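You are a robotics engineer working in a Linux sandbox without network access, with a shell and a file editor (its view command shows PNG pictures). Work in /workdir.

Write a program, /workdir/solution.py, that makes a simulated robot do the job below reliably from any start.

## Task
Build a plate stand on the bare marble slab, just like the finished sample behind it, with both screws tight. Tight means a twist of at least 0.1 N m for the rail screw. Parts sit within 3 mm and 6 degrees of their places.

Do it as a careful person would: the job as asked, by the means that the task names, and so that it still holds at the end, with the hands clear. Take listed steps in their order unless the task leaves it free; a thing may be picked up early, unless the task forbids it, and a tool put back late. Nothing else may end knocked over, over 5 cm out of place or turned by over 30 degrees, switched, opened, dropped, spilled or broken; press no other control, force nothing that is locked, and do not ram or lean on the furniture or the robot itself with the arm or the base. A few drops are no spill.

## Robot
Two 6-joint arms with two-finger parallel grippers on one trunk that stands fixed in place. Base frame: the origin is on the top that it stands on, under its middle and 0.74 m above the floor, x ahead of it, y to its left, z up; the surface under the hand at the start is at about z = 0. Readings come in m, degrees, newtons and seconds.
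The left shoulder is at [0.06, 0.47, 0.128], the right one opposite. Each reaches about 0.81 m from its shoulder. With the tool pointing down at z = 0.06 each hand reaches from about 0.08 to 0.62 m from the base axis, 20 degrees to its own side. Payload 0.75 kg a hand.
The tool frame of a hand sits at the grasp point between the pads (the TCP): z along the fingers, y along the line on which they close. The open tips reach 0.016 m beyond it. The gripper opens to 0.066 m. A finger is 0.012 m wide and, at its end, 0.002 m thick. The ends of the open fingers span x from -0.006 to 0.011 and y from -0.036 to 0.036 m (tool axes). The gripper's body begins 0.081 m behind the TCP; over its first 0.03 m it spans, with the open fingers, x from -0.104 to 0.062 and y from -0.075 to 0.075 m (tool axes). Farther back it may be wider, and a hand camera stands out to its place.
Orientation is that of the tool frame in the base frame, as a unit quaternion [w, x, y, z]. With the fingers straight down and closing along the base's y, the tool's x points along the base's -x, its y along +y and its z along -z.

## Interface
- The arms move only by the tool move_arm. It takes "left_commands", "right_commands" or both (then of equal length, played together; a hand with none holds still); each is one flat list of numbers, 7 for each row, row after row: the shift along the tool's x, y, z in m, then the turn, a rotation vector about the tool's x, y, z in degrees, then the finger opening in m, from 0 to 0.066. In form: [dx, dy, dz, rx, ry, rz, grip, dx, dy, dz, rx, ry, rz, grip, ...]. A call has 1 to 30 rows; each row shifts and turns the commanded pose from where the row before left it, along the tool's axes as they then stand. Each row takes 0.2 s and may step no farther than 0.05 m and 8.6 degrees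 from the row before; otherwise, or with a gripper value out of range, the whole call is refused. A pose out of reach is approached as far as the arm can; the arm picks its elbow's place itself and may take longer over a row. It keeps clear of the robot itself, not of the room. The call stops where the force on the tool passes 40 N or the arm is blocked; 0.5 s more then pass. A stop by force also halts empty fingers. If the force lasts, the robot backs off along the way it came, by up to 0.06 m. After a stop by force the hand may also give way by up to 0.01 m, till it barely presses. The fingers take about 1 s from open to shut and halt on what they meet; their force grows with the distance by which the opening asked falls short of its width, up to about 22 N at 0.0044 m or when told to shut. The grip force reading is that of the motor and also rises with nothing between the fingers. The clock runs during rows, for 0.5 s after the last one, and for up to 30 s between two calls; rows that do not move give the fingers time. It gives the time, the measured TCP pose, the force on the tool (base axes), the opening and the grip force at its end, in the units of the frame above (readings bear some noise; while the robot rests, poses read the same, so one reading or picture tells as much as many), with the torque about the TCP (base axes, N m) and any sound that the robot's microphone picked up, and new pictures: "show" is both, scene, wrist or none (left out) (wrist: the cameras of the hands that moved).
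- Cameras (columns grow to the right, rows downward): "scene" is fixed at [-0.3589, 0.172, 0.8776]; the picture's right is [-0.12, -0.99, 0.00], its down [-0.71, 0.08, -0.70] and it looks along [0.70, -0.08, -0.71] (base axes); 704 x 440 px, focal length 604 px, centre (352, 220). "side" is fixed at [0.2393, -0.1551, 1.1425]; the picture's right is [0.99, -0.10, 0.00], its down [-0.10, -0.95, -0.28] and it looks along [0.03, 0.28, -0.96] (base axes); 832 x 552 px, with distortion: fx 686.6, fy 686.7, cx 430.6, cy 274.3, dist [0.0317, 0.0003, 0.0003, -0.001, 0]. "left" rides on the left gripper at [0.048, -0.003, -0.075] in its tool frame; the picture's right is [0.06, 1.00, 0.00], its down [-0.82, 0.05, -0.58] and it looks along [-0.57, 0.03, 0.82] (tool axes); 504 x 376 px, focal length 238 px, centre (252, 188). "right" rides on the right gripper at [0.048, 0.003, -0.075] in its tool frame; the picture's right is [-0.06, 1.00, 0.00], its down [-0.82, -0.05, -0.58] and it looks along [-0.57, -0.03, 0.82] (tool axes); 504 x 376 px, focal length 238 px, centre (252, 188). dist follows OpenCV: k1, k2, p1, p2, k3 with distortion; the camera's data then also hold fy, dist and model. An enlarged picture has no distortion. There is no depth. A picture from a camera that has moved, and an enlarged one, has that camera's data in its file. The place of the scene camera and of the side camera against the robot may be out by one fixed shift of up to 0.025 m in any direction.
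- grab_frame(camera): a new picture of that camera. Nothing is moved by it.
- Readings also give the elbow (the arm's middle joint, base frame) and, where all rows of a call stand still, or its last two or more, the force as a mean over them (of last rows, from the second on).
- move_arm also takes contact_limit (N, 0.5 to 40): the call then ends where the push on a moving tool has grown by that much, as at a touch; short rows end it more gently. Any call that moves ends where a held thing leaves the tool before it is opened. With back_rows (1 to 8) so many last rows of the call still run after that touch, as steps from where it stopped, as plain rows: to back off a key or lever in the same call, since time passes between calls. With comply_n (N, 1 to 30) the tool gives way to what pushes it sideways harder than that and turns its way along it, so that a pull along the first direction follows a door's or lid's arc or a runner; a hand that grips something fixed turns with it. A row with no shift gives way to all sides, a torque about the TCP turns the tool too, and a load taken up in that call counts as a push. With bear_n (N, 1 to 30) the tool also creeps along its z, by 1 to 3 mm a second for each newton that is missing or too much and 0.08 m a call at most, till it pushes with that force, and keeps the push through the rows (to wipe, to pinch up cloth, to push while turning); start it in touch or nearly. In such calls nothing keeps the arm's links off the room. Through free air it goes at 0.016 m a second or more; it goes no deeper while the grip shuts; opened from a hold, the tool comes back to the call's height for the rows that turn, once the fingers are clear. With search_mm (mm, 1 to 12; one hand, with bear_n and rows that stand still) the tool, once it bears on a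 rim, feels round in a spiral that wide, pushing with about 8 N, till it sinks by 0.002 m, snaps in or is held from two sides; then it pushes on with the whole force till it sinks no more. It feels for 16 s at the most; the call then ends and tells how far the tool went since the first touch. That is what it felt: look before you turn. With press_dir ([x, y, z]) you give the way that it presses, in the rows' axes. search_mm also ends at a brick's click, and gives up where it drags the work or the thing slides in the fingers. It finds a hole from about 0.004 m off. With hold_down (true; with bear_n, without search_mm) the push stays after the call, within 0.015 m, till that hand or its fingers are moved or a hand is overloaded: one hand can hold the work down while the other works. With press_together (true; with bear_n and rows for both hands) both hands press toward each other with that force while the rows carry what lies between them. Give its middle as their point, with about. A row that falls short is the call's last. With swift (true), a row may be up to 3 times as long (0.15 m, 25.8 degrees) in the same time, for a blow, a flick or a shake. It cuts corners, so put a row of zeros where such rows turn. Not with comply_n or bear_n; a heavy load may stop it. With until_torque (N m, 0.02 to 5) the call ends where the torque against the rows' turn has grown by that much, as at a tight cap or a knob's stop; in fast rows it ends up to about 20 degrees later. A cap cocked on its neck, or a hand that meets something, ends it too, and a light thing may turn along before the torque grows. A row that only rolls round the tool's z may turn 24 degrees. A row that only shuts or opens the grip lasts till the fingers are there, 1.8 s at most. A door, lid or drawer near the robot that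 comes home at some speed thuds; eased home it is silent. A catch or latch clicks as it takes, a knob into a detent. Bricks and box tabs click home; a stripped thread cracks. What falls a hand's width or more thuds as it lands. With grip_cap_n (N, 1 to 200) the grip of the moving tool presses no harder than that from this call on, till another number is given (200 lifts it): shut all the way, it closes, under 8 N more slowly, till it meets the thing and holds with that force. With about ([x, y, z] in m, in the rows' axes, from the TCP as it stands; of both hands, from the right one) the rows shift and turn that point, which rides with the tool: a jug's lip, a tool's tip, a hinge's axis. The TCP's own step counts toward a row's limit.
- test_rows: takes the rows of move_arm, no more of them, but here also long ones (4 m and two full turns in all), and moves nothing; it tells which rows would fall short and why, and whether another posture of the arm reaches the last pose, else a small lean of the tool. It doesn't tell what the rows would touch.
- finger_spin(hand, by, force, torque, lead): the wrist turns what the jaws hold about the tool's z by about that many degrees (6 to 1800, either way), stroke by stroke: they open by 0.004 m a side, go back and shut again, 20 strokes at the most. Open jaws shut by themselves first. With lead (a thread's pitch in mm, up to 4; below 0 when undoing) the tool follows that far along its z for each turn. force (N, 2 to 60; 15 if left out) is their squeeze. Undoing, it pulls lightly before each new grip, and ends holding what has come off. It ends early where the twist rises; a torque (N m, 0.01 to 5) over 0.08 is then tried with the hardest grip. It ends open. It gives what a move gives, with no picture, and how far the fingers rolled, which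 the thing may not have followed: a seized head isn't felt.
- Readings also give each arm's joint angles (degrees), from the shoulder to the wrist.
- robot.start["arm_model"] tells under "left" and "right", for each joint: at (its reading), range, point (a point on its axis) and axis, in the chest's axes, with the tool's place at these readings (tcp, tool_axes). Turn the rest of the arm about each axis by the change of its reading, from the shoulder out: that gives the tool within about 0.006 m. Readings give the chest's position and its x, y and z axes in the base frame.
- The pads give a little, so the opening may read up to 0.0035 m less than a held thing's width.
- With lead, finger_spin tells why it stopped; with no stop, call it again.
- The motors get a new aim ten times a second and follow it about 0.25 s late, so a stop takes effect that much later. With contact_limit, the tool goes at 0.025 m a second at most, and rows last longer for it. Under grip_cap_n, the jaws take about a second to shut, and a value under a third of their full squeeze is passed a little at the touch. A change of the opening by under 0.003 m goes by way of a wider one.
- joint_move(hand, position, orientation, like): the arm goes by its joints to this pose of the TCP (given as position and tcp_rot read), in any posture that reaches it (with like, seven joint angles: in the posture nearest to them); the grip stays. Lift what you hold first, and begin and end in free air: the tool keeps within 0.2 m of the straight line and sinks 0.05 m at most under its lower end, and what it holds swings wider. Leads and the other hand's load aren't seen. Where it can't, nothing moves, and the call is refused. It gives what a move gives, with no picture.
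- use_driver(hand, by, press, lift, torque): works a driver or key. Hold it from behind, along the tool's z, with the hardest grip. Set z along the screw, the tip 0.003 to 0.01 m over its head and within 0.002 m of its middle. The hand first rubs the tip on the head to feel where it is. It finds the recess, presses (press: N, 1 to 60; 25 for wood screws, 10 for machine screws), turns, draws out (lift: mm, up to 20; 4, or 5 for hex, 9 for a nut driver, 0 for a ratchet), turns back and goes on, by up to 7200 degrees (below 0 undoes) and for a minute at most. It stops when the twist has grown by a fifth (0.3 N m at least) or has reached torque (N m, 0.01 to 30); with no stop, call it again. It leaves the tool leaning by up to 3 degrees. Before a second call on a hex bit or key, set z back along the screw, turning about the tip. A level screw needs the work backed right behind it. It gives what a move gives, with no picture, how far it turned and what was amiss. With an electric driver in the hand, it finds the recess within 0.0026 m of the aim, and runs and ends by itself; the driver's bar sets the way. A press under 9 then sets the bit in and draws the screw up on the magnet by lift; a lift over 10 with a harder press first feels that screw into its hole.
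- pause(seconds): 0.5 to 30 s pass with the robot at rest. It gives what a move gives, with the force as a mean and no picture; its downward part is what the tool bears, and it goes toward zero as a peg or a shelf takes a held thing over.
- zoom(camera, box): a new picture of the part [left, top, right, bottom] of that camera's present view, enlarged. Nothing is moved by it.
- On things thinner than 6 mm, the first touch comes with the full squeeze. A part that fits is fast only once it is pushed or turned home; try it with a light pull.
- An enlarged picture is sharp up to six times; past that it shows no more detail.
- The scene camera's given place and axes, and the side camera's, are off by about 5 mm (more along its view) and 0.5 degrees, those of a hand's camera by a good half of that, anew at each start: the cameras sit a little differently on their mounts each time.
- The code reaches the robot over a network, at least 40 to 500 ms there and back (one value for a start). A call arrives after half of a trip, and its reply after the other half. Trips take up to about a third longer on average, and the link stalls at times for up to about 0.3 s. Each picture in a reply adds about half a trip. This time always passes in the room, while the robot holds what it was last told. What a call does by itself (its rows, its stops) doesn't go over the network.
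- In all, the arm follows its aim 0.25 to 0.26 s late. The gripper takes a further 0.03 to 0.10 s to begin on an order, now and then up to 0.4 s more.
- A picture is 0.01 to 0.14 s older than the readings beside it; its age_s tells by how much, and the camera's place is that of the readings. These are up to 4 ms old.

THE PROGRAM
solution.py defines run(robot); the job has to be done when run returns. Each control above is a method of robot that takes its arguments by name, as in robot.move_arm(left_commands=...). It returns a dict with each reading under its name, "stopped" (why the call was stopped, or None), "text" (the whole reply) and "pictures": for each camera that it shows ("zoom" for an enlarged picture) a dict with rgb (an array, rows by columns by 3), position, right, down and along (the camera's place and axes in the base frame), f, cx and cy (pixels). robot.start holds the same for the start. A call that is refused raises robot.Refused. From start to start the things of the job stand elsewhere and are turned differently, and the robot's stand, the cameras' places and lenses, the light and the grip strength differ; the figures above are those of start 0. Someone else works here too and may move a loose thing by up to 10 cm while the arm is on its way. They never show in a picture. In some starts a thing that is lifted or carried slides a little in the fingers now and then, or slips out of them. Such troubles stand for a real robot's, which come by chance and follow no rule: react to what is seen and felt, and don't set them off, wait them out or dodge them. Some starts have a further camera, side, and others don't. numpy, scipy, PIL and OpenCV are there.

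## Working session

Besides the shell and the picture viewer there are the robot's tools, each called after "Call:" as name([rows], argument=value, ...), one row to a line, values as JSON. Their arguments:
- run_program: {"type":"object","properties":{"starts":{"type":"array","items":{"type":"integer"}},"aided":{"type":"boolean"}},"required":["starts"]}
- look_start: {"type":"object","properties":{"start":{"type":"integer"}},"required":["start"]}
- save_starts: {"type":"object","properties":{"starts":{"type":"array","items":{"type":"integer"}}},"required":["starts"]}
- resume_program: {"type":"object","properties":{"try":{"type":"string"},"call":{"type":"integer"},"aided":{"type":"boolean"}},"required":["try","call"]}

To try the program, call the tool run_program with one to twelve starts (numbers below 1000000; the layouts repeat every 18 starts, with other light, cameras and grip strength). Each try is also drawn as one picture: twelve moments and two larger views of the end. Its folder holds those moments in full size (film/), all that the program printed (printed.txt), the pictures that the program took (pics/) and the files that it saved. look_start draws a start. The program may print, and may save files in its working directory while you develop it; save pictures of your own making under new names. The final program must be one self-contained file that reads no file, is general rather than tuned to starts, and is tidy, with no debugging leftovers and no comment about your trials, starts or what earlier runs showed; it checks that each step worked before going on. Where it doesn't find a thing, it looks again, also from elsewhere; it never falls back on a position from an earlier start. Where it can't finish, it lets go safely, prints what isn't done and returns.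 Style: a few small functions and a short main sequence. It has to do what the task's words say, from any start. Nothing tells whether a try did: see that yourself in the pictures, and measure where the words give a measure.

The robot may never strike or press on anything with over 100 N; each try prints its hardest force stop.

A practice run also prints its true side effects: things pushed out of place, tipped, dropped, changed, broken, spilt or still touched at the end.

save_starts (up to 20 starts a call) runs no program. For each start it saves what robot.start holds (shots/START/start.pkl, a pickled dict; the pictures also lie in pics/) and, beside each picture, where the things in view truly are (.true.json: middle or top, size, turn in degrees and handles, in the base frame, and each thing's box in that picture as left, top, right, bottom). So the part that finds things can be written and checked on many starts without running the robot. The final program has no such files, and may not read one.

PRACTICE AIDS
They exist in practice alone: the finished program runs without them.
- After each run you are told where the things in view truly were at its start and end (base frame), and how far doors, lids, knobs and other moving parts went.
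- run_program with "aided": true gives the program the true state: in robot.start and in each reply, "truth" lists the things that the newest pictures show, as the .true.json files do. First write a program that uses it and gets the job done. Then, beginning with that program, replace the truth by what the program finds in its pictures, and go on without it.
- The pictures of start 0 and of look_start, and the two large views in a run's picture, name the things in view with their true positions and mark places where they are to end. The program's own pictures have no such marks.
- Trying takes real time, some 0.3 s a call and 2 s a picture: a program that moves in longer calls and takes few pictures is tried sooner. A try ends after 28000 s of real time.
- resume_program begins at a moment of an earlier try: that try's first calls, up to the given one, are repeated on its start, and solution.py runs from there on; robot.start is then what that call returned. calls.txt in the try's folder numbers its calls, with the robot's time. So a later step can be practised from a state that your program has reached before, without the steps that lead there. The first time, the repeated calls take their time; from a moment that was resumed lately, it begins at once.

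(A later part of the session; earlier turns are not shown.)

Call:
run_program(starts=[21,31,36,37,40,44,45,46,49,51,52,53], aided=true)

```text
start 21: the program ran to its end; ended at 1183 s after 788 calls; force stops 0; side effects: none; picture: runs/056_start21/film.png
truly, at the start (base frame, m): beech rail middle [0.369, 0.336, 0.01], turned -80.0 degrees; short peg middle [0.222, 0.416, 0.039], turned 68.0 degrees; short peg middle [0.209, 0.383, 0.039], turned 68.0 degrees; short peg middle [0.195, 0.349, 0.039], turned 68.0 degrees; short peg middle [0.182, 0.316, 0.039], turned 68.0 degrees; short peg middle [0.169, 0.282, 0.039], turned 68.0 degrees; beech rail middle [0.501, 0.375, 0.01], turned -70.0 degrees; long peg middle [0.267, 0.398, 0.059], turned 68.0 degrees; long peg middle [0.253, 0.365, 0.059], turned 68.0 degrees; long peg middle [0.24, 0.331, 0.059], turned 68.0 degrees; long peg middle [0.227, 0.298, 0.059], turned 68.0 degrees; long peg middle [0.213, 0.265, 0.059], turned 68.0 degrees; cutlery beaker middle [0.537, 0.137, 0.043], turned 82.0 degrees; rail screw middle [0.154, 0.245, 0.022], turned 68.0 degrees; rail screw middle [0.199, 0.227, 0.022], turned 68.0 degrees; filter bowl middle [0.36, -0.428, 0.08], turned -90.0 degrees
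truly, at the end (base frame, m): beech rail middle [0.308, 0.03, 0.028], turned -90.0 degrees; short peg middle [0.308, -0.046, 0.056], turned 106.0 degrees; short peg middle [0.308, -0.008, 0.056], turned 93.0 degrees; short peg middle [0.308, 0.03, 0.056], turned 106.0 degrees; short peg middle [0.308, 0.068, 0.056], turned 105.0 degrees; short peg middle [0.308, 0.106, 0.055], turned 60.0 degrees; beech rail middle [0.392, 0.03, 0.028], turned -90.0 degrees; long peg middle [0.392, -0.046, 0.076], turned 111.0 degrees; long peg middle [0.392, -0.008, 0.076], turned 93.0 degrees; long peg middle [0.392, 0.03, 0.076], turned 94.0 degrees; long peg middle [0.392, 0.068, 0.076], turned 91.0 degrees; long peg middle [0.392, 0.106, 0.075], turned 46.0 degrees; cutlery beaker middle [0.35, -0.121, 0.061], turned 53.0 degrees; rail screw middle [0.307, 0.134, 0.026], turned 19.0 degrees; rail screw middle [0.391, 0.134, 0.026], turned -113.0 degrees; filter bowl middle [0.36, -0.428, 0.08], turned -90.0 degrees
That did not work: the screw is not seen in the fingers
That did not work: the screw is not seen in the fingers
b1 r1 r4 s1 w8 !248 !255 s1 w8 + T + T p3 p3 p4 p2 p1 p3 p1 p1 p1 p1 | 788 calls 1477 s

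start 31: the program ran to its end; ended at 1297 s after 824 calls; force stops 0; side effects: none; picture: runs/056_start31/film.png
truly, at the start (base frame, m): beech rail middle [0.241, 0.297, 0.01], turned 104.0 degrees; short peg middle [0.061, 0.277, 0.039], turned 100.0 degrees; short peg middle [0.067, 0.241, 0.039], turned 100.0 degrees; short peg middle [0.073, 0.206, 0.039], turned 100.0 degrees; short peg middle [0.079, 0.17, 0.039], turned 100.0 degrees; short peg middle [0.085, 0.135, 0.039], turned 100.0 degrees; beech rail middle [0.369, 0.375, 0.01], turned 62.0 degrees; long peg middle [0.108, 0.285, 0.059], turned 100.0 degrees; long peg middle [0.114, 0.249, 0.059], turned 100.0 degrees; long peg middle [0.12, 0.214, 0.059], turned 100.0 degrees; long peg middle [0.126, 0.178, 0.059], turned 100.0 degrees; long peg middle [0.132, 0.143, 0.059], turned 100.0 degrees; cutlery beaker middle [0.419, 0.185, 0.043], turned 97.0 degrees; rail screw middle [0.092, 0.095, 0.022], turned 100.0 degrees; rail screw middle [0.139, 0.103, 0.022], turned 100.0 degrees; filter bowl middle [0.26, -0.428, 0.08], turned -90.0 degrees
truly, at the end (base frame, m): beech rail middle [0.208, 0.03, 0.028], turned 90.0 degrees; short peg middle [0.208, -0.046, 0.056], turned 120.0 degrees; short peg middle [0.208, -0.008, 0.056], turned 117.0 degrees; short peg middle [0.208, 0.03, 0.056], turned 119.0 degrees; short peg middle [0.209, 0.068, 0.056], turned 117.0 degrees; short peg middle [0.209, 0.106, 0.055], turned 104.0 degrees; beech rail middle [0.292, 0.03, 0.028], turned -90.0 degrees; long peg middle [0.292, -0.046, 0.076], turned 112.0 degrees; long peg middle [0.292, -0.008, 0.076], turned 88.0 degrees; long peg middle [0.292, 0.03, 0.076], turned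 105.0 degrees; long peg middle [0.292, 0.068, 0.076], turned 104.0 degrees; long peg middle [0.292, 0.106, 0.075], turned 106.0 degrees; cutlery beaker middle [0.25, -0.122, 0.061], turned 68.0 degrees; rail screw middle [0.208, 0.134, 0.026], turned 67.0 degrees; rail screw middle [0.292, 0.134, 0.026], turned -78.0 degrees; filter bowl middle [0.26, -0.428, 0.08], turned -90.0 degrees
b1 r1 r2 s1 w8 s1 w8 + T + T p4 p2 p1 p1 p1 p1 p4 p2 p4 p1 | 824 calls 1583 s

start 36: the program ran to its end; ended at 1349 s after 916 calls; force stops 0; side effects: none; picture: runs/056_start36/film.png
truly, at the start (base frame, m): beech rail middle [0.41, 0.314, 0.01], turned 90.0 degrees; short peg middle [0.198, 0.403, 0.039], turned 104.0 degrees; short peg middle [0.207, 0.368, 0.039], turned 104.0 degrees; short peg middle [0.216, 0.333, 0.039], turned 104.0 degrees; short peg middle [0.224, 0.298, 0.039], turned 104.0 degrees; short peg middle [0.233, 0.264, 0.039], turned 104.0 degrees; beech rail middle [0.556, 0.374, 0.01], turned -83.0 degrees; long peg middle [0.245, 0.415, 0.059], turned 104.0 degrees; long peg middle [0.254, 0.38, 0.059], turned 104.0 degrees; long peg middle [0.262, 0.345, 0.059], turned 104.0 degrees; long peg middle [0.271, 0.31, 0.059], turned 104.0 degrees; long peg middle [0.28, 0.275, 0.059], turned 104.0 degrees; cutlery beaker middle [0.487, 0.129, 0.043], turned -62.0 degrees; rail screw middle [0.243, 0.225, 0.022], turned 104.0 degrees; rail screw middle [0.289, 0.236, 0.022], turned 104.0 degrees; filter bowl middle [0.36, -0.428, 0.08], turned -90.0 degrees
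truly, at the end (base frame, m): beech rail middle [0.308, 0.03, 0.028], turned 90.0 degrees; short peg middle [0.308, -0.046, 0.056], turned 67.0 degrees; short peg middle [0.308, -0.008, 0.056], turned 106.0 degrees; short peg middle [0.308, 0.029, 0.056], turned 91.0 degrees; short peg middle [0.309, 0.068, 0.055], turned 90.0 degrees; short peg middle [0.309, 0.106, 0.055], turned 107.0 degrees; beech rail middle [0.392, 0.03, 0.028], turned -90.0 degrees; long peg middle [0.392, -0.046, 0.076], turned 128.0 degrees; long peg middle [0.393, -0.008, 0.076], turned 91.0 degrees; long peg middle [0.392, 0.03, 0.076], turned 91.0 degrees; long peg middle [0.392, 0.068, 0.076], turned 91.0 degrees; long peg middle [0.393, 0.106, 0.075], turned 75.0 degrees; cutlery beaker middle [0.35, -0.121, 0.061], turned -77.0 degrees; rail screw middle [0.308, 0.134, 0.026], turned 34.0 degrees; rail screw middle [0.392, 0.134, 0.026], turned -109.0 degrees; filter bowl middle [0.36, -0.428, 0.08], turned -90.0 degrees
That did not work: the fingers met something beside the peg
b7 r4 r4 s1 w8 s1 w8 + T + T p2 p2 !642 p1 p1 p1 p5 p5 p2 p1 p5 | 916 calls 1765 s

start 37: the program ran to its end; ended at 1607 s after 892 calls; force stops 1, the hardest at 40 N; side effects: none; picture: runs/056_start37/film.png
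truly, at the start (base frame, m): beech rail middle [0.41, 0.288, 0.01], turned -79.0 degrees; short peg middle [0.29, 0.452, 0.039], turned 79.0 degrees; short peg middle [0.283, 0.416, 0.039], turned 79.0 degrees; short peg middle [0.276, 0.381, 0.039], turned 79.0 degrees; short peg middle [0.269, 0.346, 0.039], turned 79.0 degrees; short peg middle [0.262, 0.31, 0.039], turned 79.0 degrees; beech rail middle [0.561, 0.346, 0.01], turned -100.0 degrees; long peg middle [0.337, 0.442, 0.059], turned 79.0 degrees; long peg middle [0.33, 0.407, 0.059], turned 79.0 degrees; long peg middle [0.323, 0.371, 0.059], turned 79.0 degrees; long peg middle [0.316, 0.336, 0.059], turned 79.0 degrees; long peg middle [0.309, 0.301, 0.059], turned 79.0 degrees; cutlery beaker middle [0.512, 0.102, 0.043], turned -29.0 degrees; rail screw middle [0.254, 0.271, 0.022], turned 79.0 degrees; rail screw middle [0.301, 0.262, 0.022], turned 79.0 degrees; bare marble slab middle [0.35, 0.0, 0.016], turned -90.0 degrees
truly, at the end (base frame, m): beech rail middle [0.307, 0.03, 0.028], turned -90.0 degrees; short peg middle [0.308, -0.046, 0.056], turned -45.0 degrees; short peg middle [0.307, -0.008, 0.056], turned -46.0 degrees; short peg middle [0.307, 0.03, 0.056], turned 90.0 degrees; short peg middle [0.307, 0.068, 0.056], turned 105.0 degrees; short peg middle [0.307, 0.106, 0.055], turned 46.0 degrees; beech rail middle [0.392, 0.03, 0.028], turned 90.0 degrees; long peg middle [0.392, -0.046, 0.076], turned 111.0 degrees; long peg middle [0.392, -0.008, 0.076], turned 93.0 degrees; long peg middle [0.392, 0.03, 0.076], turned 90.0 degrees; long peg middle [0.392, 0.069, 0.076], turned 92.0 degrees; long peg middle [0.392, 0.106, 0.075], turned 45.0 degrees; cutlery beaker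 middle [0.35, -0.121, 0.061], turned -45.0 degrees; rail screw middle [0.307, 0.134, 0.026], turned 23.0 degrees; rail screw middle [0.391, 0.135, 0.026], turned -107.0 degrees; filter bowl middle [0.36, -0.428, 0.08], turned -90.0 degrees
That did not work: stopped in row 3 (left hand): the force on the tool passed its limit at 40 N (the readings are from after the stop); the commanded pose is now the measured one
That did not work: the tip of the screwdriver is not seen
b2 r1 r1 !153 s1 w8 s1 w8 !403 + T + T p3 p7 p1 p1 p1 p1 p1 p1 p1 p1 | 892 calls 1979 s

start 40: the program ran to its end; ended at 1455 s after 750 calls; force stops 0; side effects: none; picture: runs/056_start40/film.png
truly, at the start (base frame, m): beech rail middle [0.39, 0.305, 0.01], turned -90.0 degrees; short peg middle [0.283, 0.45, 0.039], turned 91.0 degrees; short peg middle [0.283, 0.414, 0.039], turned 91.0 degrees; short peg middle [0.284, 0.378, 0.039], turned 91.0 degrees; short peg middle [0.285, 0.342, 0.039], turned 91.0 degrees; short peg middle [0.286, 0.306, 0.039], turned 91.0 degrees; beech rail middle [0.515, 0.365, 0.01], turned 116.0 degrees; long peg middle [0.331, 0.452, 0.059], turned 91.0 degrees; long peg middle [0.331, 0.416, 0.059], turned 91.0 degrees; long peg middle [0.332, 0.38, 0.059], turned 91.0 degrees; long peg middle [0.333, 0.344, 0.059], turned 91.0 degrees; long peg middle [0.334, 0.308, 0.059], turned 91.0 degrees; cutlery beaker middle [0.491, 0.203, 0.043], turned 139.0 degrees; rail screw middle [0.287, 0.266, 0.022], turned 91.0 degrees; rail screw middle [0.335, 0.268, 0.022], turned 91.0 degrees; filter bowl middle [0.36, -0.428, 0.08], turned -90.0 degrees
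truly, at the end (base frame, m): beech rail middle [0.306, 0.03, 0.028], turned 91.0 degrees; short peg middle [0.306, -0.046, 0.056], turned 105.0 degrees; short peg middle [0.306, -0.008, 0.056], turned 90.0 degrees; short peg middle [0.306, 0.03, 0.056], turned 90.0 degrees; short peg middle [0.305, 0.067, 0.056], turned 91.0 degrees; short peg middle [0.305, 0.106, 0.055], turned 60.0 degrees; beech rail middle [0.391, 0.03, 0.028], turned 90.0 degrees; long peg middle [0.391, -0.045, 0.076], turned 121.0 degrees; long peg middle [0.391, -0.007, 0.076], turned 106.0 degrees; long peg middle [0.391, 0.03, 0.076], turned 91.0 degrees; long peg middle [0.391, 0.068, 0.075], turned 91.0 degrees; long peg middle [0.391, 0.106, 0.075], turned 49.0 degrees; cutlery beaker middle [0.35, -0.121, 0.061], turned 108.0 degrees; rail screw middle [0.306, 0.134, 0.026], turned 28.0 degrees; rail screw middle [0.39, 0.135, 0.026], turned -122.0 degrees; filter bowl middle [0.36, -0.428, 0.08], turned -90.0 degrees
b2 r2 r2 s1 w8 s1 w8 + T + T p1 p1 p1 p1 p3 p1 p1 p1 p1 p1 | 750 calls 1702 s

start 44: the program ran to its end; ended at 1320 s after 713 calls; force stops 0; side effects: none; picture: runs/056_start44/film.png
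truly, at the start (base frame, m): beech rail middle [0.374, 0.387, 0.01], turned 94.0 degrees; short peg middle [0.268, 0.4, 0.039], turned 57.0 degrees; short peg middle [0.249, 0.369, 0.039], turned 57.0 degrees; short peg middle [0.229, 0.339, 0.039], turned 57.0 degrees; short peg middle [0.21, 0.309, 0.039], turned 57.0 degrees; short peg middle [0.19, 0.279, 0.039], turned 57.0 degrees; beech rail middle [0.543, 0.38, 0.01], turned -71.0 degrees; long peg middle [0.309, 0.373, 0.059], turned 57.0 degrees; long peg middle [0.289, 0.343, 0.059], turned 57.0 degrees; long peg middle [0.27, 0.313, 0.059], turned 57.0 degrees; long peg middle [0.25, 0.283, 0.059], turned 57.0 degrees; long peg middle [0.23, 0.253, 0.059], turned 57.0 degrees; cutlery beaker middle [0.43, 0.216, 0.043], turned 29.0 degrees; rail screw middle [0.168, 0.245, 0.022], turned 57.0 degrees; rail screw middle [0.209, 0.219, 0.022], turned 57.0 degrees; filter bowl middle [0.36, -0.428, 0.08], turned -90.0 degrees
truly, at the end (base frame, m): beech rail middle [0.308, 0.03, 0.028], turned 90.0 degrees; short peg middle [0.308, -0.046, 0.056], turned -47.0 degrees; short peg middle [0.308, -0.008, 0.056], turned -31.0 degrees; short peg middle [0.308, 0.03, 0.056], turned 108.0 degrees; short peg middle [0.309, 0.068, 0.056], turned 90.0 degrees; short peg middle [0.308, 0.106, 0.055], turned 46.0 degrees; beech rail middle [0.392, 0.03, 0.028], turned -90.0 degrees; long peg middle [0.393, -0.046, 0.076], turned 126.0 degrees; long peg middle [0.392, -0.008, 0.076], turned 91.0 degrees; long peg middle [0.392, 0.03, 0.076], turned 91.0 degrees; long peg middle [0.392, 0.068, 0.076], turned 90.0 degrees; long peg middle [0.393, 0.106, 0.075], turned 30.0 degrees; cutlery beaker middle [0.349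, -0.121, 0.061], turned -2.0 degrees; rail screw middle [0.308, 0.134, 0.026], turned 24.0 degrees; rail screw middle [0.392, 0.134, 0.026], turned -112.0 degrees; filter bowl middle [0.36, -0.428, 0.08], turned -90.0 degrees
b1 r1 r4 s1 w8 s1 w8 + T + T p2 p1 p1 p1 p1 p1 p1 p2 p1 p1 | 713 calls 1567 s

start 45: the program ran to its end; ended at 1325 s after 936 calls; force stops 0; side effects: none; picture: runs/056_start45/film.png
truly, at the start (base frame, m): beech rail middle [0.312, 0.397, 0.01], turned -97.0 degrees; short peg middle [0.075, 0.361, 0.039], turned 91.0 degrees; short peg middle [0.075, 0.325, 0.039], turned 91.0 degrees; short peg middle [0.075, 0.289, 0.039], turned 91.0 degrees; short peg middle [0.076, 0.253, 0.039], turned 91.0 degrees; short peg middle [0.076, 0.217, 0.039], turned 91.0 degrees; beech rail middle [0.402, 0.431, 0.01], turned -92.0 degrees; long peg middle [0.123, 0.361, 0.059], turned 91.0 degrees; long peg middle [0.123, 0.325, 0.059], turned 91.0 degrees; long peg middle [0.123, 0.289, 0.059], turned 91.0 degrees; long peg middle [0.124, 0.253, 0.059], turned 91.0 degrees; long peg middle [0.124, 0.217, 0.059], turned 91.0 degrees; cutlery beaker middle [0.389, 0.232, 0.043], turned -122.0 degrees; rail screw middle [0.077, 0.177, 0.022], turned 91.0 degrees; rail screw middle [0.125, 0.177, 0.022], turned 91.0 degrees; filter bowl middle [0.26, -0.482, 0.08], turned -79.0 degrees
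truly, at the end (base frame, m): beech rail middle [0.208, 0.08, 0.028], turned -90.0 degrees; short peg middle [0.208, 0.004, 0.056], turned 104.0 degrees; short peg middle [0.208, 0.042, 0.056], turned 80.0 degrees; short peg middle [0.208, 0.08, 0.056], turned 105.0 degrees; short peg middle [0.208, 0.119, 0.056], turned 105.0 degrees; short peg middle [0.208, 0.156, 0.055], turned 101.0 degrees; beech rail middle [0.292, 0.08, 0.028], turned -90.0 degrees; long peg middle [0.292, 0.004, 0.076], turned 105.0 degrees; long peg middle [0.292, 0.042, 0.076], turned 90.0 degrees; long peg middle [0.292, 0.08, 0.076], turned 89.0 degrees; long peg middle [0.292, 0.118, 0.076], turned 104.0 degrees; long peg middle [0.292, 0.156, 0.075], turned 93.0 degrees; cutlery beaker middle [0.25, -0.071, 0.061], turned -166.0 degrees; rail screw middle [0.207, 0.184, 0.026], turned 71.0 degrees; rail screw middle [0.291, 0.185, 0.026], turned -82.0 degrees; filter bowl middle [0.26, -0.482, 0.08], turned -79.0 degrees
b2 r1 r4 s1 w8 s2 w8 + T + + T p1 p1 p1 p1 p1 p1 p1 p1 p1 p1 | 936 calls 1699 s

start 46: the program ran to its end; ended at 1508 s after 780 calls; force stops 0; side effects: none; picture: runs/056_start46/film.png
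truly, at the start (base frame, m): beech rail middle [0.163, 0.13, 0.01], turned -60.0 degrees; short peg middle [0.271, 0.4, 0.039], turned 90.0 degrees; short peg middle [0.271, 0.364, 0.039], turned 90.0 degrees; short peg middle [0.271, 0.328, 0.039], turned 90.0 degrees; short peg middle [0.271, 0.292, 0.039], turned 90.0 degrees; short peg middle [0.271, 0.256, 0.039], turned 90.0 degrees; beech rail middle [0.531, 0.31, 0.01], turned -92.0 degrees; long peg middle [0.319, 0.4, 0.059], turned 90.0 degrees; long peg middle [0.319, 0.364, 0.059], turned 90.0 degrees; long peg middle [0.319, 0.328, 0.059], turned 90.0 degrees; long peg middle [0.319, 0.292, 0.059], turned 90.0 degrees; long peg middle [0.319, 0.256, 0.059], turned 90.0 degrees; cutlery beaker middle [0.414, 0.271, 0.043], turned 158.0 degrees; rail screw middle [0.271, 0.216, 0.022], turned 90.0 degrees; rail screw middle [0.319, 0.216, 0.022], turned 90.0 degrees; filter bowl middle [0.36, -0.428, 0.08], turned -90.0 degrees
truly, at the end (base frame, m): beech rail middle [0.307, 0.03, 0.028], turned -90.0 degrees; short peg middle [0.307, -0.046, 0.056], turned 105.0 degrees; short peg middle [0.307, -0.008, 0.056], turned 92.0 degrees; short peg middle [0.307, 0.03, 0.056], turned 105.0 degrees; short peg middle [0.307, 0.068, 0.055], turned 90.0 degrees; short peg middle [0.306, 0.106, 0.055], turned 61.0 degrees; beech rail middle [0.392, 0.03, 0.028], turned -90.0 degrees; long peg middle [0.392, -0.046, 0.076], turned 127.0 degrees; long peg middle [0.392, -0.008, 0.076], turned 107.0 degrees; long peg middle [0.392, 0.03, 0.076], turned 91.0 degrees; long peg middle [0.392, 0.068, 0.076], turned 91.0 degrees; long peg middle [0.392, 0.106, 0.075], turned 67.0 degrees; cutlery beaker middle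 [0.35, -0.121, 0.061], turned -158.0 degrees; rail screw middle [0.306, 0.134, 0.026], turned 20.0 degrees; rail screw middle [0.39, 0.135, 0.026], turned -113.0 degrees; filter bowl middle [0.36, -0.428, 0.08], turned -90.0 degrees
b1 r5 r3 s1 w8 s2 w8 + T + T p1 p2 p1 p1 p3 p1 p2 p1 p1 p1 | 780 calls 1997 s

start 49: the program ran to its end; ended at 1001 s after 645 calls; force stops 0; side effects: none; picture: runs/056_start49/film.png
truly, at the start (base frame, m): beech rail middle [0.241, 0.297, 0.01], turned 104.0 degrees; short peg middle [0.061, 0.277, 0.039], turned 100.0 degrees; short peg middle [0.067, 0.241, 0.039], turned 100.0 degrees; short peg middle [0.073, 0.206, 0.039], turned 100.0 degrees; short peg middle [0.079, 0.17, 0.039], turned 100.0 degrees; short peg middle [0.085, 0.135, 0.039], turned 100.0 degrees; beech rail middle [0.369, 0.375, 0.01], turned 62.0 degrees; long peg middle [0.108, 0.285, 0.059], turned 100.0 degrees; long peg middle [0.114, 0.249, 0.059], turned 100.0 degrees; long peg middle [0.12, 0.214, 0.059], turned 100.0 degrees; long peg middle [0.126, 0.178, 0.059], turned 100.0 degrees; long peg middle [0.132, 0.143, 0.059], turned 100.0 degrees; cutlery beaker middle [0.419, 0.185, 0.043], turned 97.0 degrees; rail screw middle [0.092, 0.095, 0.022], turned 100.0 degrees; rail screw middle [0.139, 0.103, 0.022], turned 100.0 degrees; filter bowl middle [0.26, -0.428, 0.08], turned -90.0 degrees
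truly, at the end (base frame, m): beech rail middle [0.21, 0.031, 0.028], turned 89.0 degrees; short peg middle [0.059, 0.281, 0.039], turned 100.0 degrees; short peg middle [0.065, 0.245, 0.039], turned 100.0 degrees; short peg middle [0.072, 0.21, 0.039], turned 100.0 degrees; short peg middle [0.078, 0.174, 0.039], turned 100.0 degrees; short peg middle [0.084, 0.139, 0.039], turned 100.0 degrees; beech rail middle [0.294, 0.031, 0.028], turned -91.0 degrees; long peg middle [0.106, 0.289, 0.059], turned 100.0 degrees; long peg middle [0.293, -0.045, 0.076], turned 110.0 degrees; long peg middle [0.294, -0.008, 0.076], turned 104.0 degrees; long peg middle [0.294, 0.031, 0.076], turned 104.0 degrees; long peg middle [0.295, 0.068, 0.076], turned 104.0 degrees; cutlery beaker middle [0.251, -0.121, 0.061], turned 66.0 degrees; rail screw middle [0.211, 0.135, 0.026], turned 66.0 degrees; rail screw middle [0.295, 0.134, 0.026], turned -83.0 degrees; filter bowl middle [0.26, -0.428, 0.08], turned -90.0 degrees
That did not work: the peg is not seen on the block
That did not work: the peg is not seen on the block
That did not work: the peg is not seen on the block
That did not work: the peg is not seen on the block
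That did not work: the peg is not seen on the block
That did not work: the peg is not seen on the block
Stopped (giving up). Not done: placing a peg, placing a peg, placing a peg, placing a peg, placing a peg, placing a peg
b1 r1 r1 s1 w8 s1 w8 + T + T p7 p2 p2 p1 !604 !611 !618 !625 !632 !639 | 645 calls 1338 s

start 51: the program ran to its end; ended at 1440 s after 855 calls; force stops 0; side effects: none; picture: runs/056_start51/film.png
truly, at the start (base frame, m): beech rail middle [0.144, 0.225, 0.01], turned 58.0 degrees; short peg middle [0.306, 0.435, 0.039], turned 88.0 degrees; short peg middle [0.305, 0.399, 0.039], turned 88.0 degrees; short peg middle [0.304, 0.363, 0.039], turned 88.0 degrees; short peg middle [0.303, 0.327, 0.039], turned 88.0 degrees; short peg middle [0.302, 0.291, 0.039], turned 88.0 degrees; beech rail middle [0.536, 0.348, 0.01], turned 68.0 degrees; long peg middle [0.354, 0.433, 0.059], turned 88.0 degrees; long peg middle [0.353, 0.397, 0.059], turned 88.0 degrees; long peg middle [0.352, 0.361, 0.059], turned 88.0 degrees; long peg middle [0.351, 0.325, 0.059], turned 88.0 degrees; long peg middle [0.35, 0.289, 0.059], turned 88.0 degrees; cutlery beaker middle [0.509, 0.159, 0.043], turned 107.0 degrees; rail screw middle [0.301, 0.251, 0.022], turned 88.0 degrees; rail screw middle [0.349, 0.249, 0.022], turned 88.0 degrees; filter bowl middle [0.36, -0.428, 0.08], turned -90.0 degrees
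truly, at the end (base frame, m): beech rail middle [0.308, 0.03, 0.028], turned 90.0 degrees; short peg middle [0.308, -0.047, 0.056], turned 105.0 degrees; short peg middle [0.308, -0.009, 0.056], turned 92.0 degrees; short peg middle [0.308, 0.03, 0.056], turned 94.0 degrees; short peg middle [0.308, 0.067, 0.056], turned 107.0 degrees; short peg middle [0.308, 0.106, 0.055], turned 76.0 degrees; beech rail middle [0.393, 0.03, 0.028], turned -90.0 degrees; long peg middle [0.393, -0.046, 0.076], turned 111.0 degrees; long peg middle [0.393, -0.009, 0.076], turned 106.0 degrees; long peg middle [0.393, 0.029, 0.076], turned 91.0 degrees; long peg middle [0.393, 0.067, 0.076], turned 90.0 degrees; long peg middle [0.393, 0.105, 0.075], turned 46.0 degrees; cutlery beaker middle [0.35, -0.121, 0.061], turned 77.0 degrees; rail screw middle [0.308, 0.134, 0.026], turned 30.0 degrees; rail screw middle [0.392, 0.134, 0.026], turned -107.0 degrees; filter bowl middle [0.36, -0.428, 0.08], turned -90.0 degrees
b2 r1 r4 s1 w8 s1 w8 + T + T p4 p5 p1 p1 p2 p1 p4 p7 p5 p1 | 855 calls 1700 s

start 52: the program ran to its end; ended at 1573 s after 1069 calls; force stops 0; side effects: none; picture: runs/056_start52/film.png
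truly, at the start (base frame, m): beech rail middle [0.434, 0.301, 0.01], turned -83.0 degrees; short peg middle [0.289, 0.382, 0.039], turned 87.0 degrees; short peg middle [0.287, 0.346, 0.039], turned 87.0 degrees; short peg middle [0.285, 0.31, 0.039], turned 87.0 degrees; short peg middle [0.283, 0.275, 0.039], turned 87.0 degrees; short peg middle [0.281, 0.239, 0.039], turned 87.0 degrees; beech rail middle [0.498, 0.328, 0.01], turned -94.0 degrees; long peg middle [0.337, 0.38, 0.059], turned 87.0 degrees; long peg middle [0.335, 0.344, 0.059], turned 87.0 degrees; long peg middle [0.333, 0.308, 0.059], turned 87.0 degrees; long peg middle [0.331, 0.272, 0.059], turned 87.0 degrees; long peg middle [0.329, 0.236, 0.059], turned 87.0 degrees; cutlery beaker middle [0.161, 0.162, 0.043], turned -171.0 degrees; rail screw middle [0.279, 0.199, 0.022], turned 87.0 degrees; rail screw middle [0.327, 0.196, 0.022], turned 87.0 degrees; bare marble slab middle [0.35, 0.0, 0.016], turned -90.0 degrees
truly, at the end (base frame, m): beech rail middle [0.39, 0.032, 0.028], turned -89.0 degrees; short peg middle [0.307, -0.045, 0.056], turned 104.0 degrees; short peg middle [0.306, -0.007, 0.056], turned 106.0 degrees; short peg middle [0.306, 0.031, 0.056], turned 91.0 degrees; short peg middle [0.306, 0.069, 0.055], turned 105.0 degrees; short peg middle [0.306, 0.107, 0.055], turned 76.0 degrees; beech rail middle [0.306, 0.031, 0.028], turned -90.0 degrees; long peg middle [0.391, -0.045, 0.076], turned 114.0 degrees; long peg middle [0.39, -0.007, 0.076], turned 91.0 degrees; long peg middle [0.39, 0.031, 0.076], turned 91.0 degrees; long peg middle [0.389, 0.07, 0.076], turned 92.0 degrees; long peg middle [0.388, 0.108, 0.075], turned 61.0 degrees; cutlery beaker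 middle [0.349, -0.12, 0.061], turned -171.0 degrees; rail screw middle [0.305, 0.135, 0.026], turned 13.0 degrees; rail screw middle [0.389, 0.136, 0.026], turned -109.0 degrees; filter bowl middle [0.36, -0.428, 0.08], turned -90.0 degrees
That did not work: the tip of the screwdriver is not seen
b1 r2 r7 s1 w8 s1 w8 + + T + + !716 + T p1 p2 p1 p1 p1 p1 p3 p1 p1 p1 | 1069 calls 2140 s

start 53: the program ran to its end; ended at 1413 s after 881 calls; force stops 0; side effects: none; picture: runs/056_start53/film.png
truly, at the start (base frame, m): beech rail middle [0.226, 0.381, 0.01], turned -100.0 degrees; short peg middle [0.301, 0.448, 0.039], turned 91.0 degrees; short peg middle [0.301, 0.412, 0.039], turned 91.0 degrees; short peg middle [0.302, 0.376, 0.039], turned 91.0 degrees; short peg middle [0.302, 0.34, 0.039], turned 91.0 degrees; short peg middle [0.303, 0.304, 0.039], turned 91.0 degrees; beech rail middle [0.498, 0.278, 0.01], turned -56.0 degrees; long peg middle [0.349, 0.449, 0.059], turned 91.0 degrees; long peg middle [0.349, 0.413, 0.059], turned 91.0 degrees; long peg middle [0.35, 0.377, 0.059], turned 91.0 degrees; long peg middle [0.35, 0.341, 0.059], turned 91.0 degrees; long peg middle [0.351, 0.305, 0.059], turned 91.0 degrees; cutlery beaker middle [0.491, 0.129, 0.043], turned -168.0 degrees; rail screw middle [0.304, 0.264, 0.022], turned 91.0 degrees; rail screw middle [0.352, 0.265, 0.022], turned 91.0 degrees; filter bowl middle [0.36, -0.428, 0.08], turned -90.0 degrees
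truly, at the end (base frame, m): beech rail middle [0.306, 0.03, 0.028], turned 91.0 degrees; short peg middle [0.307, -0.046, 0.056], turned 105.0 degrees; short peg middle [0.307, -0.008, 0.056], turned 92.0 degrees; short peg middle [0.306, 0.03, 0.056], turned 91.0 degrees; short peg middle [0.306, 0.068, 0.056], turned 108.0 degrees; short peg middle [0.305, 0.106, 0.055], turned 61.0 degrees; beech rail middle [0.391, 0.031, 0.028], turned -90.0 degrees; long peg middle [0.391, -0.045, 0.076], turned 111.0 degrees; long peg middle [0.391, -0.007, 0.076], turned 92.0 degrees; long peg middle [0.391, 0.031, 0.076], turned 90.0 degrees; long peg middle [0.391, 0.069, 0.075], turned 91.0 degrees; long peg middle [0.391, 0.107, 0.075], turned 49.0 degrees; cutlery beaker middle [0.35, -0.121, 0.061], turned 178.0 degrees; rail screw middle [0.306, 0.135, 0.026], turned 21.0 degrees; rail screw middle [0.39, 0.135, 0.026], turned -104.0 degrees; filter bowl middle [0.36, -0.428, 0.08], turned -90.0 degrees
That did not work: the rail is not where it was
b1 r1 !85 r2 s1 w8 s1 w8 + T + + T p3 p1 p1 p1 p3 p1 p2 p1 p7 p1 | 881 calls 1934 s
```

```bash
cd /workdir; awk '$1>=575' runs/056_start49/trace.txt | cut -c1-220 | head -70; echo; awk '$1>=135 && $1<=175' runs/056_start37/trace.txt | cut -c1-260
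```

```text
577    refit rail #0 47 0.87 [ 0.2  0.1  0.1 -0.   0.   0. ]
577    sight peg 58 0.84 [-0.  -0.2  0.3 -0.2 -0.2 -0. ] true [294.  31.] z[ 23. 128.] tilt 0 yaw 104.0
577 === mount peg 8
578    grip [1] spin 0 q [ 77.7  -6.1 123.8   0.5  50.4  -2.3]
580    refit block #0 133 0.46 [ 0.2  0.3  0.3  0.  -0.1 -0.2]
580    sight peg 45 0.65 [ 24.4 -36.    6.2  -0.1  -0.3   0. ] true [132. 147.] z[  6. 111.] tilt 0 yaw 100.0
585    holding op 8.6 32.7
589    refit rail #0 41 0.93 [ 0.1 -0.1  0.1  0.  -0.   0.2]
589    in hand True #0 51 0.88 [-0.4 -0.  -0.3 -0.   0.1  0. ] [22.2 -0.4 87.8] true [294.  68.] z[ 64. 169.] tilt 0 yaw 104.0
590      hv [ 0. -0. 20.] at [ 0.7  0.6 20. ] F [0.6, -0.1, 3.3] op 8.6
591      hv [-0.  0. 28.] at [-0.5  0.6 28.1] F [1.3, -0.6, -4.2] op 8.6
592      hv [ 0. -0. 20.] at [-0.7  0.7 18.6] F [-1.7, 2.9, 1.2] op 8.6
593      hv [-0.  0. 28.] at [-0.6  0.  29.2] F [0.1, -0.5, -4.8] op 8.6
594      hv [ 0. -0. 20.] at [-0.1  0.6 19.3] F [0.1, -1.4, 2.5] op 8.6
595      to [ 0. -0. 10.] at [-0.4  0.4  9.8] F [0.7, -1.2, 3.6] op 8.6
596      to [ 0.  -0.   4.5] at [-0.8  0.6  4.7] F [0.3, -1.6, 3.3] op 8.6
597      to [-0. -0. -1.] at [-0.1 -0.3  0.1] F [1.1, -0.8, 6.0] op 8.6
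597    lower True 0.1
601    refit rail #0 60 0.92 [-0.4  0.1  0.1  0.  -0.  -0.2]
601    sight peg 59 0.86 [-0.  -0.3  0.2  0.1 -0.   0. ] true [295.  68.] z[ 23. 128.] tilt 0 yaw 104.0
601 === mount peg 9
602    grip [1] spin 0 q [ 77.9   0.2 116.6   0.5  51.3  -2.2]
604    refit block #1 56 0.46 [-1.   0.6  0.6 -0.1  0.   0.7]
604 TROUBLE in sight : the peg is not seen on the block
608 === mount peg 9
609    grip [1] spin 0 q [ 77.7  -6.4 124.2   0.4  50.2  -1.7]
611    refit block #0 98 0.53 [ 0.6  0.   0.1  0.  -0.1 -0.3]
611 TROUBLE in sight : the peg is not seen on the block
615 === mount peg 9
616    grip [1] spin 0 q [ 77.7  -6.3 124.1   0.4  50.1  -2. ]
618    refit block #0 90 0.48 [-0.2 -0.1  0.2 -0.  -0.1  0.1]
618 TROUBLE in sight : the peg is not seen on the block
622 === mount peg 9
623    grip [1] spin 0 q [ 77.7  -6.3 124.1   0.4  50.2  -1.9]
625    refit block #0 99 0.54 [ 0.1 -0.1 -0.2 -0.  -0.1  0. ]
625 TROUBLE in sight : the peg is not seen on the block
629 === mount peg 9
630    grip [1] spin 0 q [ 77.8  -6.3 124.2   0.3  50.   -1.8]
632    refit block #0 94 0.52 [-0.   0.3  0.3  0.  -0.1 -0. ]
632 TROUBLE in sight : the peg is not seen on the block
636 === mount peg 9
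637    grip [1] spin 0 q [ 77.7  -6.3 124.1   0.4  50.2  -1.9]
639    refit block #0 101 0.57 [-0.3 -0.2  0.2  0.  -0.  -0.1]
639 TROUBLE in sight : the peg is not seen on the block

135    refit slab #0 158 0.85 [-0.1  0.   0.4 -0.   0.  -0.1]
135    sight rail 200 0.85 [-0.1  0.2  0.  -0.  -0.2  0.1] true [308.  30.] z[18. 38.] tilt 0 yaw -90.0
135 === mount screw 3
136    grip [0] spin -180 q [ 41.    1.4 125.1  -0.   53.5 119.8]
139    refit block #0 316 0.51 [-0.1 -0.8  0.6 -0.   0.1  0.1]
144    holding op 9.7 33.8
147    refit rail #0 124 0.80 [ 0.2  0.2  0.3 -0.  -0.   0. ]
148    ! zoom 2.51 times; it has an f, cx and cy of its own F None
148    in hand True #0 35 0.83 [-0.5 -0.5 -0.2 -0.9  0.5  0. ] [ 3.6 -0.5 40.9] true [393. 134.] z[63. 96.] tilt 1 yaw -90.0
149      hv [-0. -0. 27.] at [-0.2 -0.  26.9] F [0.3, -1.1, 3.1] op 9.7
150      to [-0. -0. 17.] at [-0.6  0.3 17.2] F [1.3, -1.6, 2.9] op 9.7
151      to [ 0. -0. 11.] at [-0.5  0.2 10.7] F [-0.7, -1.3, 2.9] op 9.7
152      to [-0. -0.  5.] at [-0.4  0.4  5.1] F [0.5, -0.8, 2.9] op 9.7
153    ! move_arm stops so far: 1, the hardest at 40 N / stopped in row 3 (left hand): the force on the tool passed its limit at 40 N (the readings are from after the stop); the commanded pose is now the measured one F [0.0, -0.7, -1.9]
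153 TROUBLE in follow : stopped in row 3 (left hand): the force on the tool passed its limit at 40 N (the readings are from after the stop); the commanded pose is now the measured one
154    ! move_arm stops so far: 1, the hardest at 40 N F [-0.2, -0.2, -2.6]
155    ! move_arm stops so far: 1, the hardest at 40 N F [1.1, -0.9, -4.9]
156    ! joint_move stops so far: 1, the hardest at 40 N F [-0.1, -0.5, -0.4]
156 === mount screw 3
157    ! move_arm stops so far: 1, the hardest at 40 N F [1.1, -0.9, -4.7]
158    ! move_arm stops so far: 1, the hardest at 40 N F [6.2, -6.2, -1.5]
159    ! move_arm stops so far: 1, the hardest at 40 N F [5.8, -6.5, -0.8]
159    refit rail #0 123 0.85 [-0.8  0.6  0.4 -0.  -0.   0.4]
160    ! zoom 2.51 times; it has an f, cx and cy of its own F None
160    in hand True #0 31 0.79 [ 0.6 -0.4 -0.1 -0.7 -1.  -0. ] [ 3.2  0.1 41.1] true [394. 136.] z[64. 96.] tilt 1 yaw -86.0
161    ! move_arm stops so far: 1, the hardest at 40 N F [0.0, 0.5, 3.1]
161      hv [ 0. -0. 27.] at [-0.6 -0.2 25.4] F [0.0, 0.5, 3.1] op 9.7
162    ! move_arm stops so far: 1, the hardest at 40 N F [0.8, -0.5, 2.9]
162      to [ 0. -0. 17.] at [-0.4  0.  15.2] F [0.8, -0.5, 2.9] op 9.7
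163    ! move_arm stops so far: 1, the hardest at 40 N F [1.3, -2.1, 2.1]
163      to [ 0. -0. 11.] at [ 0.7 -0.7  9.9] F [1.3, -2.1, 2.1] op 9.7
164    ! move_arm stops so far: 1, the hardest at 40 N F [1.9, -1.0, 1.7]
164      to [ 0. -0.  5.] at [ 0.1 -0.1  5.8] F [1.9, -1.0, 1.7] op 9.7
165    ! move_arm stops so far: 1, the hardest at 40 N F [0.6, -1.3, 8.1]
165      to [ 0.  0. -1.] at [-0.4  0.  -0.1] F [0.6, -1.3, 8.1] op 9.7
165    lower True -0.1
166    ! move_arm stops so far: 1, the hardest at 40 N F [0.7, 0.3, 3.1]
167    ! move_arm stops so far: 1, the hardest at 40 N F [0.6, -0.7, -4.3]
168    ! move_arm stops so far: 1, the hardest at 40 N F [0.7, -1.4, -4.5]
169    ! move_arm stops so far: 1, the hardest at 40 N F [7.4, -7.7, -1.2]
170    ! move_arm stops so far: 1, the hardest at 40 N F [7.3, -7.1, 0.2]
170    refit rail #0 190 0.87 [-0.1  0.1  0.2 -0.  -0.  -0.1]
170    sight screw 20 0.54 [-0.2  0.6 -0.5 -0.4  0.1 -0. ] true [392. 135.] z[16. 48.] tilt 0 yaw -85.0
170 === run_down
171    ! move_arm stops so far: 1, the hardest at 40 N F [0.8, -1.4, -4.2]
172    ! move_arm stops so far: 1, the hardest at 40 N F [1.1, -0.3, -3.7]
172    refit slab #0 161 0.91 [ 0.9  0.1  0.2 -0.   0.  -0.2]
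172    sight rail 185 0.78 [ 0.  -0.1  0.1 -0.   0.1  0. ] true [392.  30.] z[18. 38.] tilt 0 yaw 90.0
173    ! move_arm stops so far: 1, the hardest at 40 N F [2.6, -2.1, 1.8]
174    ! move_arm stops so far: 1, the hardest at 40 N F [-1.6, 1.4, -2.3]
175    ! move_arm stops so far: 1, the hardest at 40 N F [0.5, -0.7, -2.4]
175    refit rail #0 45 0.92 [ 0.  -0.2  0.   0.   0.   0. ]
```

```bash
cd /workdir; awk '$1>=235 && $1<=275' runs/056_start21/trace.txt | cut -c1-220; echo; awk '$1>=385 && $1<=440' runs/056_start37/trace.txt | cut -c1-200; echo;  awk '$1>=690 && $1<=760' runs/056_start52/trace.txt | grep -v "push tip"| cut -c1-200; echo; awk '$1>=630 && $1<=660' runs/056_start36/trace.txt | cut -c1-200
```

```text
235    grip [0] spin 45 q [ 67.   -9.5 137.6  -0.1  52.    1.2]
239    refit block #0 154 0.67 [-0.5  0.9  0.3 -0.1  0.1 -0. ]
244    holding op 9.9 24.3
247    refit rail #0 120 0.81 [-0.3  0.6  0.4  0.  -0.  -0. ]
248    ! zoom 2.51 times; it has an f, cx and cy of its own F None
248    in hand False #0 13 0.27 [0. 0. 0. 0. 0. 0.] [ 3.4  0.  40.7] true [310. 132.] z[65. 97.] tilt 1 yaw 45.0
248 TROUBLE in insert : the screw is not seen in the fingers
251 === mount screw 4
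254    refit rail #0 113 0.76 [-0.2 -0.2  0.4 -0.   0.  -0. ]
255    ! zoom 2.51 times; it has an f, cx and cy of its own F None
255    in hand False #0 11 0.22 [0. 0. 0. 0. 0. 0.] [ 3.4  0.  40.7] true [310. 133.] z[66. 98.] tilt 1 yaw 45.0
255 TROUBLE in insert : the screw is not seen in the fingers
258 === mount screw 4
260    refit rail #0 124 0.85 [-0.   0.   0.3 -0.   0.  -0. ]
261    ! zoom 2.51 times; it has an f, cx and cy of its own F None
261    in hand True #0 30 0.68 [ 0.2 -0.7 -0.3  1.  -0.3  0. ] [ 2.7  0.2 41. ] true [309. 134.] z[67. 99.] tilt 1 yaw 45.0
262      hv [ 0.  0. 27.] at [-0.2  0.1 28.3] F [-0.3, -0.3, 3.4] op 9.9
263      to [-0.  0. 17.] at [-0.2  0.3 17.3] F [1.3, -0.4, 2.8] op 9.9
264      to [-0.  0. 11.] at [ 0.6 -0.6 11.5] F [0.6, -0.5, 2.9] op 9.9
265      to [-0.  0.  5.] at [-0.   0.5  6.3] F [0.7, -0.8, 2.8] op 9.9
266      to [ 0.  0. -1.] at [-0.3 -0.5 -0.1] F [1.7, -1.2, 6.8] op 9.9
266    lower True -0.1
271    refit rail #0 178 0.84 [ 0.4 -0.   0.3 -0.1 -0.   0.1]
271    sight screw 17 0.46 [-0.3 -0.6 -0.   0.5 -0.5 -0. ] true [308. 134.] z[16. 48.] tilt 0 yaw 42.0
271 === run_down
273    refit slab #0 157 0.85 [-0.2  0.3  0.2  0.  -0.  -0.2]
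273    sight rail 194 0.82 [ 0.1 -0.2  0.   0.   0.9 -0.1] true [309.  30.] z[18. 38.] tilt 0 yaw -90.0
275    refit rail #0 40 0.77 [ 0.3 -0.6  0.5  0.  -0.   0. ]

385    ! move_arm stops so far: 1, the hardest at 40 N F [1.8, -6.4, -0.9]
386    ! move_arm stops so far: 1, the hardest at 40 N F [5.0, -15.6, 4.2]
387    ! move_arm stops so far: 1, the hardest at 40 N F [4.6, -13.3, 3.7]
388    ! zoom 2.51 times; it has an f, cx and cy of its own F None
388    tip scores ['0.58', '0.25']
389    ! move_arm stops so far: 1, the hardest at 40 N F [-3.5, 12.5, -5.9]
390    ! move_arm stops so far: 1, the hardest at 40 N F [4.2, -10.1, 2.4]
391    ! move_arm stops so far: 1, the hardest at 40 N F [5.4, -9.9, 2.2]
392    ! move_arm stops so far: 1, the hardest at 40 N F [4.3, -8.5, 2.7]
393    ! zoom 2.51 times; it has an f, cx and cy of its own F None
393    tip scores ['0.54', '0.17']
394    ! move_arm stops so far: 1, the hardest at 40 N F [-2.7, 7.4, -3.8]
395    ! move_arm stops so far: 1, the hardest at 40 N F [-2.8, 8.8, -5.2]
396    ! move_arm stops so far: 1, the hardest at 40 N F [4.5, -10.9, 3.2]
397    ! move_arm stops so far: 1, the hardest at 40 N F [3.7, -11.3, 2.8]
398    ! zoom 2.51 times; it has an f, cx and cy of its own F None
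398    tip scores ['0.51', '0.14']
399    ! move_arm stops so far: 1, the hardest at 40 N F [-3.3, 8.8, -6.1]
400    ! move_arm stops so far: 1, the hardest at 40 N F [-3.9, 13.2, -6.6]
401    ! move_arm stops so far: 1, the hardest at 40 N F [1.1, -2.2, 2.7]
402    ! move_arm stops so far: 1, the hardest at 40 N F [1.6, -2.2, 1.7]
403    ! zoom 2.51 times; it has an f, cx and cy of its own F None
403    tip scores ['0.46', '0.16']
403 TROUBLE in find_tip : the tip of the screwdriver is not seen
404    ! move_arm stops so far: 1, the hardest at 40 N F [0.0, 0.0, 2.1]
405    ! move_arm stops so far: 1, the hardest at 40 N F [0.1, 0.4, -3.8]
406    ! joint_move stops so far: 1, the hardest at 40 N F [-1.0, 2.0, -3.4]
406 === put_back
406    rest [-11.8  -2.    0.   -0.   -0.    8. ] slid -0.4
407    ! move_arm stops so far: 1, the hardest at 40 N F [4.9, -15.9, 6.6]
408    ! move_arm stops so far: 1, the hardest at 40 N F [3.6, -2.2, 1.4]
409    ! move_arm stops so far: 1, the hardest at 40 N F [-10.2, 8.6, -1.7]
410    ! move_arm stops so far: 1, the hardest at 40 N F [1.8, 0.0, 3.9]
411    ! move_arm stops so far: 1, the hardest at 40 N F [-9.5, 6.7, 0.6]
412    ! move_arm stops so far: 1, the hardest at 40 N F [-7.2, 6.4, 5.5]
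413    ! move_arm stops so far: 1, the hardest at 40 N F [-3.9, 2.4, 1.6]
414    ! move_arm stops so far: 1, the hardest at 40 N F [13.1, -7.8, -3.2]
415    ! move_arm stops so far: 1, the hardest at 40 N F [11.4, -7.7, -2.6]
415 === take_driver
416    ! move_arm stops so far: 1, the hardest at 40 N F [0.4, -1.0, -3.5]
417    ! move_arm stops so far: 1, the hardest at 40 N F [12.2, -5.7, 1.4]
418    ! move_arm stops so far: 1, the hardest at 40 N F [10.8, -6.7, 1.3]
419    ! move_arm stops so far: 1, the hardest at 40 N F [-10.7, 8.9, -3.6]
420    ! move_arm stops so far: 1, the hardest at 40 N F [-10.7, 9.2, -4.0]
420 survey screwdriver [522.5  13.1   0.6]
421    grip [1] spin 0 q [ 36.5  55.3  46.7  32.1  59.3 -65. ]
422    ! move_arm stops so far: 1, the hardest at 40 N F [12.9, -8.7, 0.3]
423    ! move_arm stops so far: 1, the hardest at 40 N F [1.6, -0.5, 2.0]
424    ! move_arm stops so far: 1, the hardest at 40 N F [-0.3, -0.6, 3.5]
424    refit screwdriver #0 162 0.64 [-1.   0.5  0.1 -0.  -0.   0. ]
425    ! move_arm stops so far: 1, the hardest at 40 N F [-10.8, 7.4, -0.1]
426    ! move_arm stops so far: 1, the hardest at 40 N F [-9.3, 6.0, 0.1]
426    refit screwdriver #0 125 0.56 [ 0.2 -0.9  0.  -0.2  0.  -0.1]
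427    ! move_arm stops so far: 1, the hardest at 40 N F [2.2, -1.5, 1.4]
428    ! move_arm stops so far: 1, the hardest at 40 N F [-10.2, 7.8, 0.4]
429    ! move_arm stops so far: 1, the hardest at 40 N F [-11.3, 9.2, 0.5]
430    ! move_arm stops so far: 1, the hardest at 40 N F [-6.6, 4.1, 1.4]
431    ! move_arm stops so far: 1, the hardest at 40 N F [1.5, -0.6, -5.8]
431    holding op 32.6 33.2
431 === swing_upright
432    ! move_arm stops so far: 1, the hardest at 40 N F [1.9, -1.6, -5.2]
433    ! move_arm stops so far: 1, the hardest at 40 N F [3.5, -10.0, 0.5]
434    ! move_arm stops so far: 1, the hardest at 40 N F [0.2, -0.3, 2.3]
435    ! move_arm stops so far: 1, the hardest at 40 N F [-4.6, 7.9, -2.8]
436    ! move_arm stops so far: 1, the hardest at 40 N F [-8.7, 11.4, -6.4]
437    ! move_arm stops so far: 1, the hardest at 40 N F [2.8, -3.4, -3.4]
437 === drive
438    ! move_arm stops so far: 1, the hardest at 40 N F [1.4, -1.1, -5.8]
439    ! move_arm stops so far: 1, the hardest at 40 N F [5.8, -14.9, 4.7]
440    ! move_arm stops so far: 1, the hardest at 40 N F [4.5, -13.2, 2.3]

701    ! zoom 2.51 times; it has an f, cx and cy of its own F None
701    tip scores ['0.66', '0.27']
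706    ! zoom 2.51 times; it has an f, cx and cy of its own F None
706    tip scores ['0.58', '0.27']
711    ! zoom 2.51 times; it has an f, cx and cy of its own F None
711    tip scores ['0.46', '0.16']
716    ! zoom 2.51 times; it has an f, cx and cy of its own F None
716    tip scores ['0.47', '0.17']
716 TROUBLE in find_tip : the tip of the screwdriver is not seen
719 === put_back
719    rest [-0.3 -4.8  0.   0.  -0.  -4. ] slid -4.8
727 === take_driver
734 survey screwdriver [468.8  87.7  15.2]
735    grip [1] spin 0 q [ 35.6  32.8  89.7  38.7  35.4 -66.9]
738    refit screwdriver #0 180 0.72 [ 0.8  0.6  0.7  0.2  0.  -0.1]
740    refit screwdriver #0 149 0.67 [ 0.2 -0.4  0.4  0.1  0.  -0. ]
745    holding op 32.6 33.0
745 === swing_upright
751 === drive
756    ! zoom 2.51 times; it has an f, cx and cy of its own F None
756    tip scores ['1.18', '0.42']

630      to [ 0.  -0.   4.5] at [0.2 0.6 4.2] F [-1.8, 3.1, -3.5] op 8.8
631      to [ 0. -0. -1.] at [ 1.  -1.2 -0.2] F [-1.6, 2.9, 5.0] op 8.8
631    lower True -0.2
635    refit rail #0 48 0.87 [ 0.   0.1  0.  -0.  -0.  -0.1]
635    sight peg 59 0.87 [ 0.3 -0.2  0.2 -0.1 -0.3 -0. ] true [393.  -8.] z[ 23. 128.] tilt 0 yaw 91.0
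635 === mount peg 7
636    grip [1] spin 15 q [ 28.6 -24.  140.4   8.   53.9 -37.2]
639    refit block #0 231 0.68 [-3.8  0.2  0.8  0.  -0.1  1.6]
639    sight peg 53 0.77 [24.   0.2  6.9 -0.2 -0.1  0. ] true [256. 346.] z[  6. 111.] tilt 0 yaw 106.0
642 TROUBLE in fetch : the fingers met something beside the peg
646 === mount peg 7
647    grip [1] spin 15 q [ 29.3 -25.4 141.2   7.6  53.8 -34.6]
651    refit block #0 253 0.72 [-0.1 -0.1  0.6  0.1 -0.1  0. ]
651    sight peg 66 0.93 [24.   0.   7.  -0.3 -0.1 -0. ] true [256. 346.] z[  6. 111.] tilt 0 yaw 106.0
656    holding op 8.8 28.1
660    refit rail #0 40 0.91 [-0.1 -0.1 -0.1  0.  -0.   0. ]
660    in hand True #0 50 0.91 [ 0.3 -0.4 -0.6 -0.5 -0.2  0. ] [20.   0.3 85.6] true [394.  31.] z[ 65. 170.] tilt 0 yaw 90.0
```

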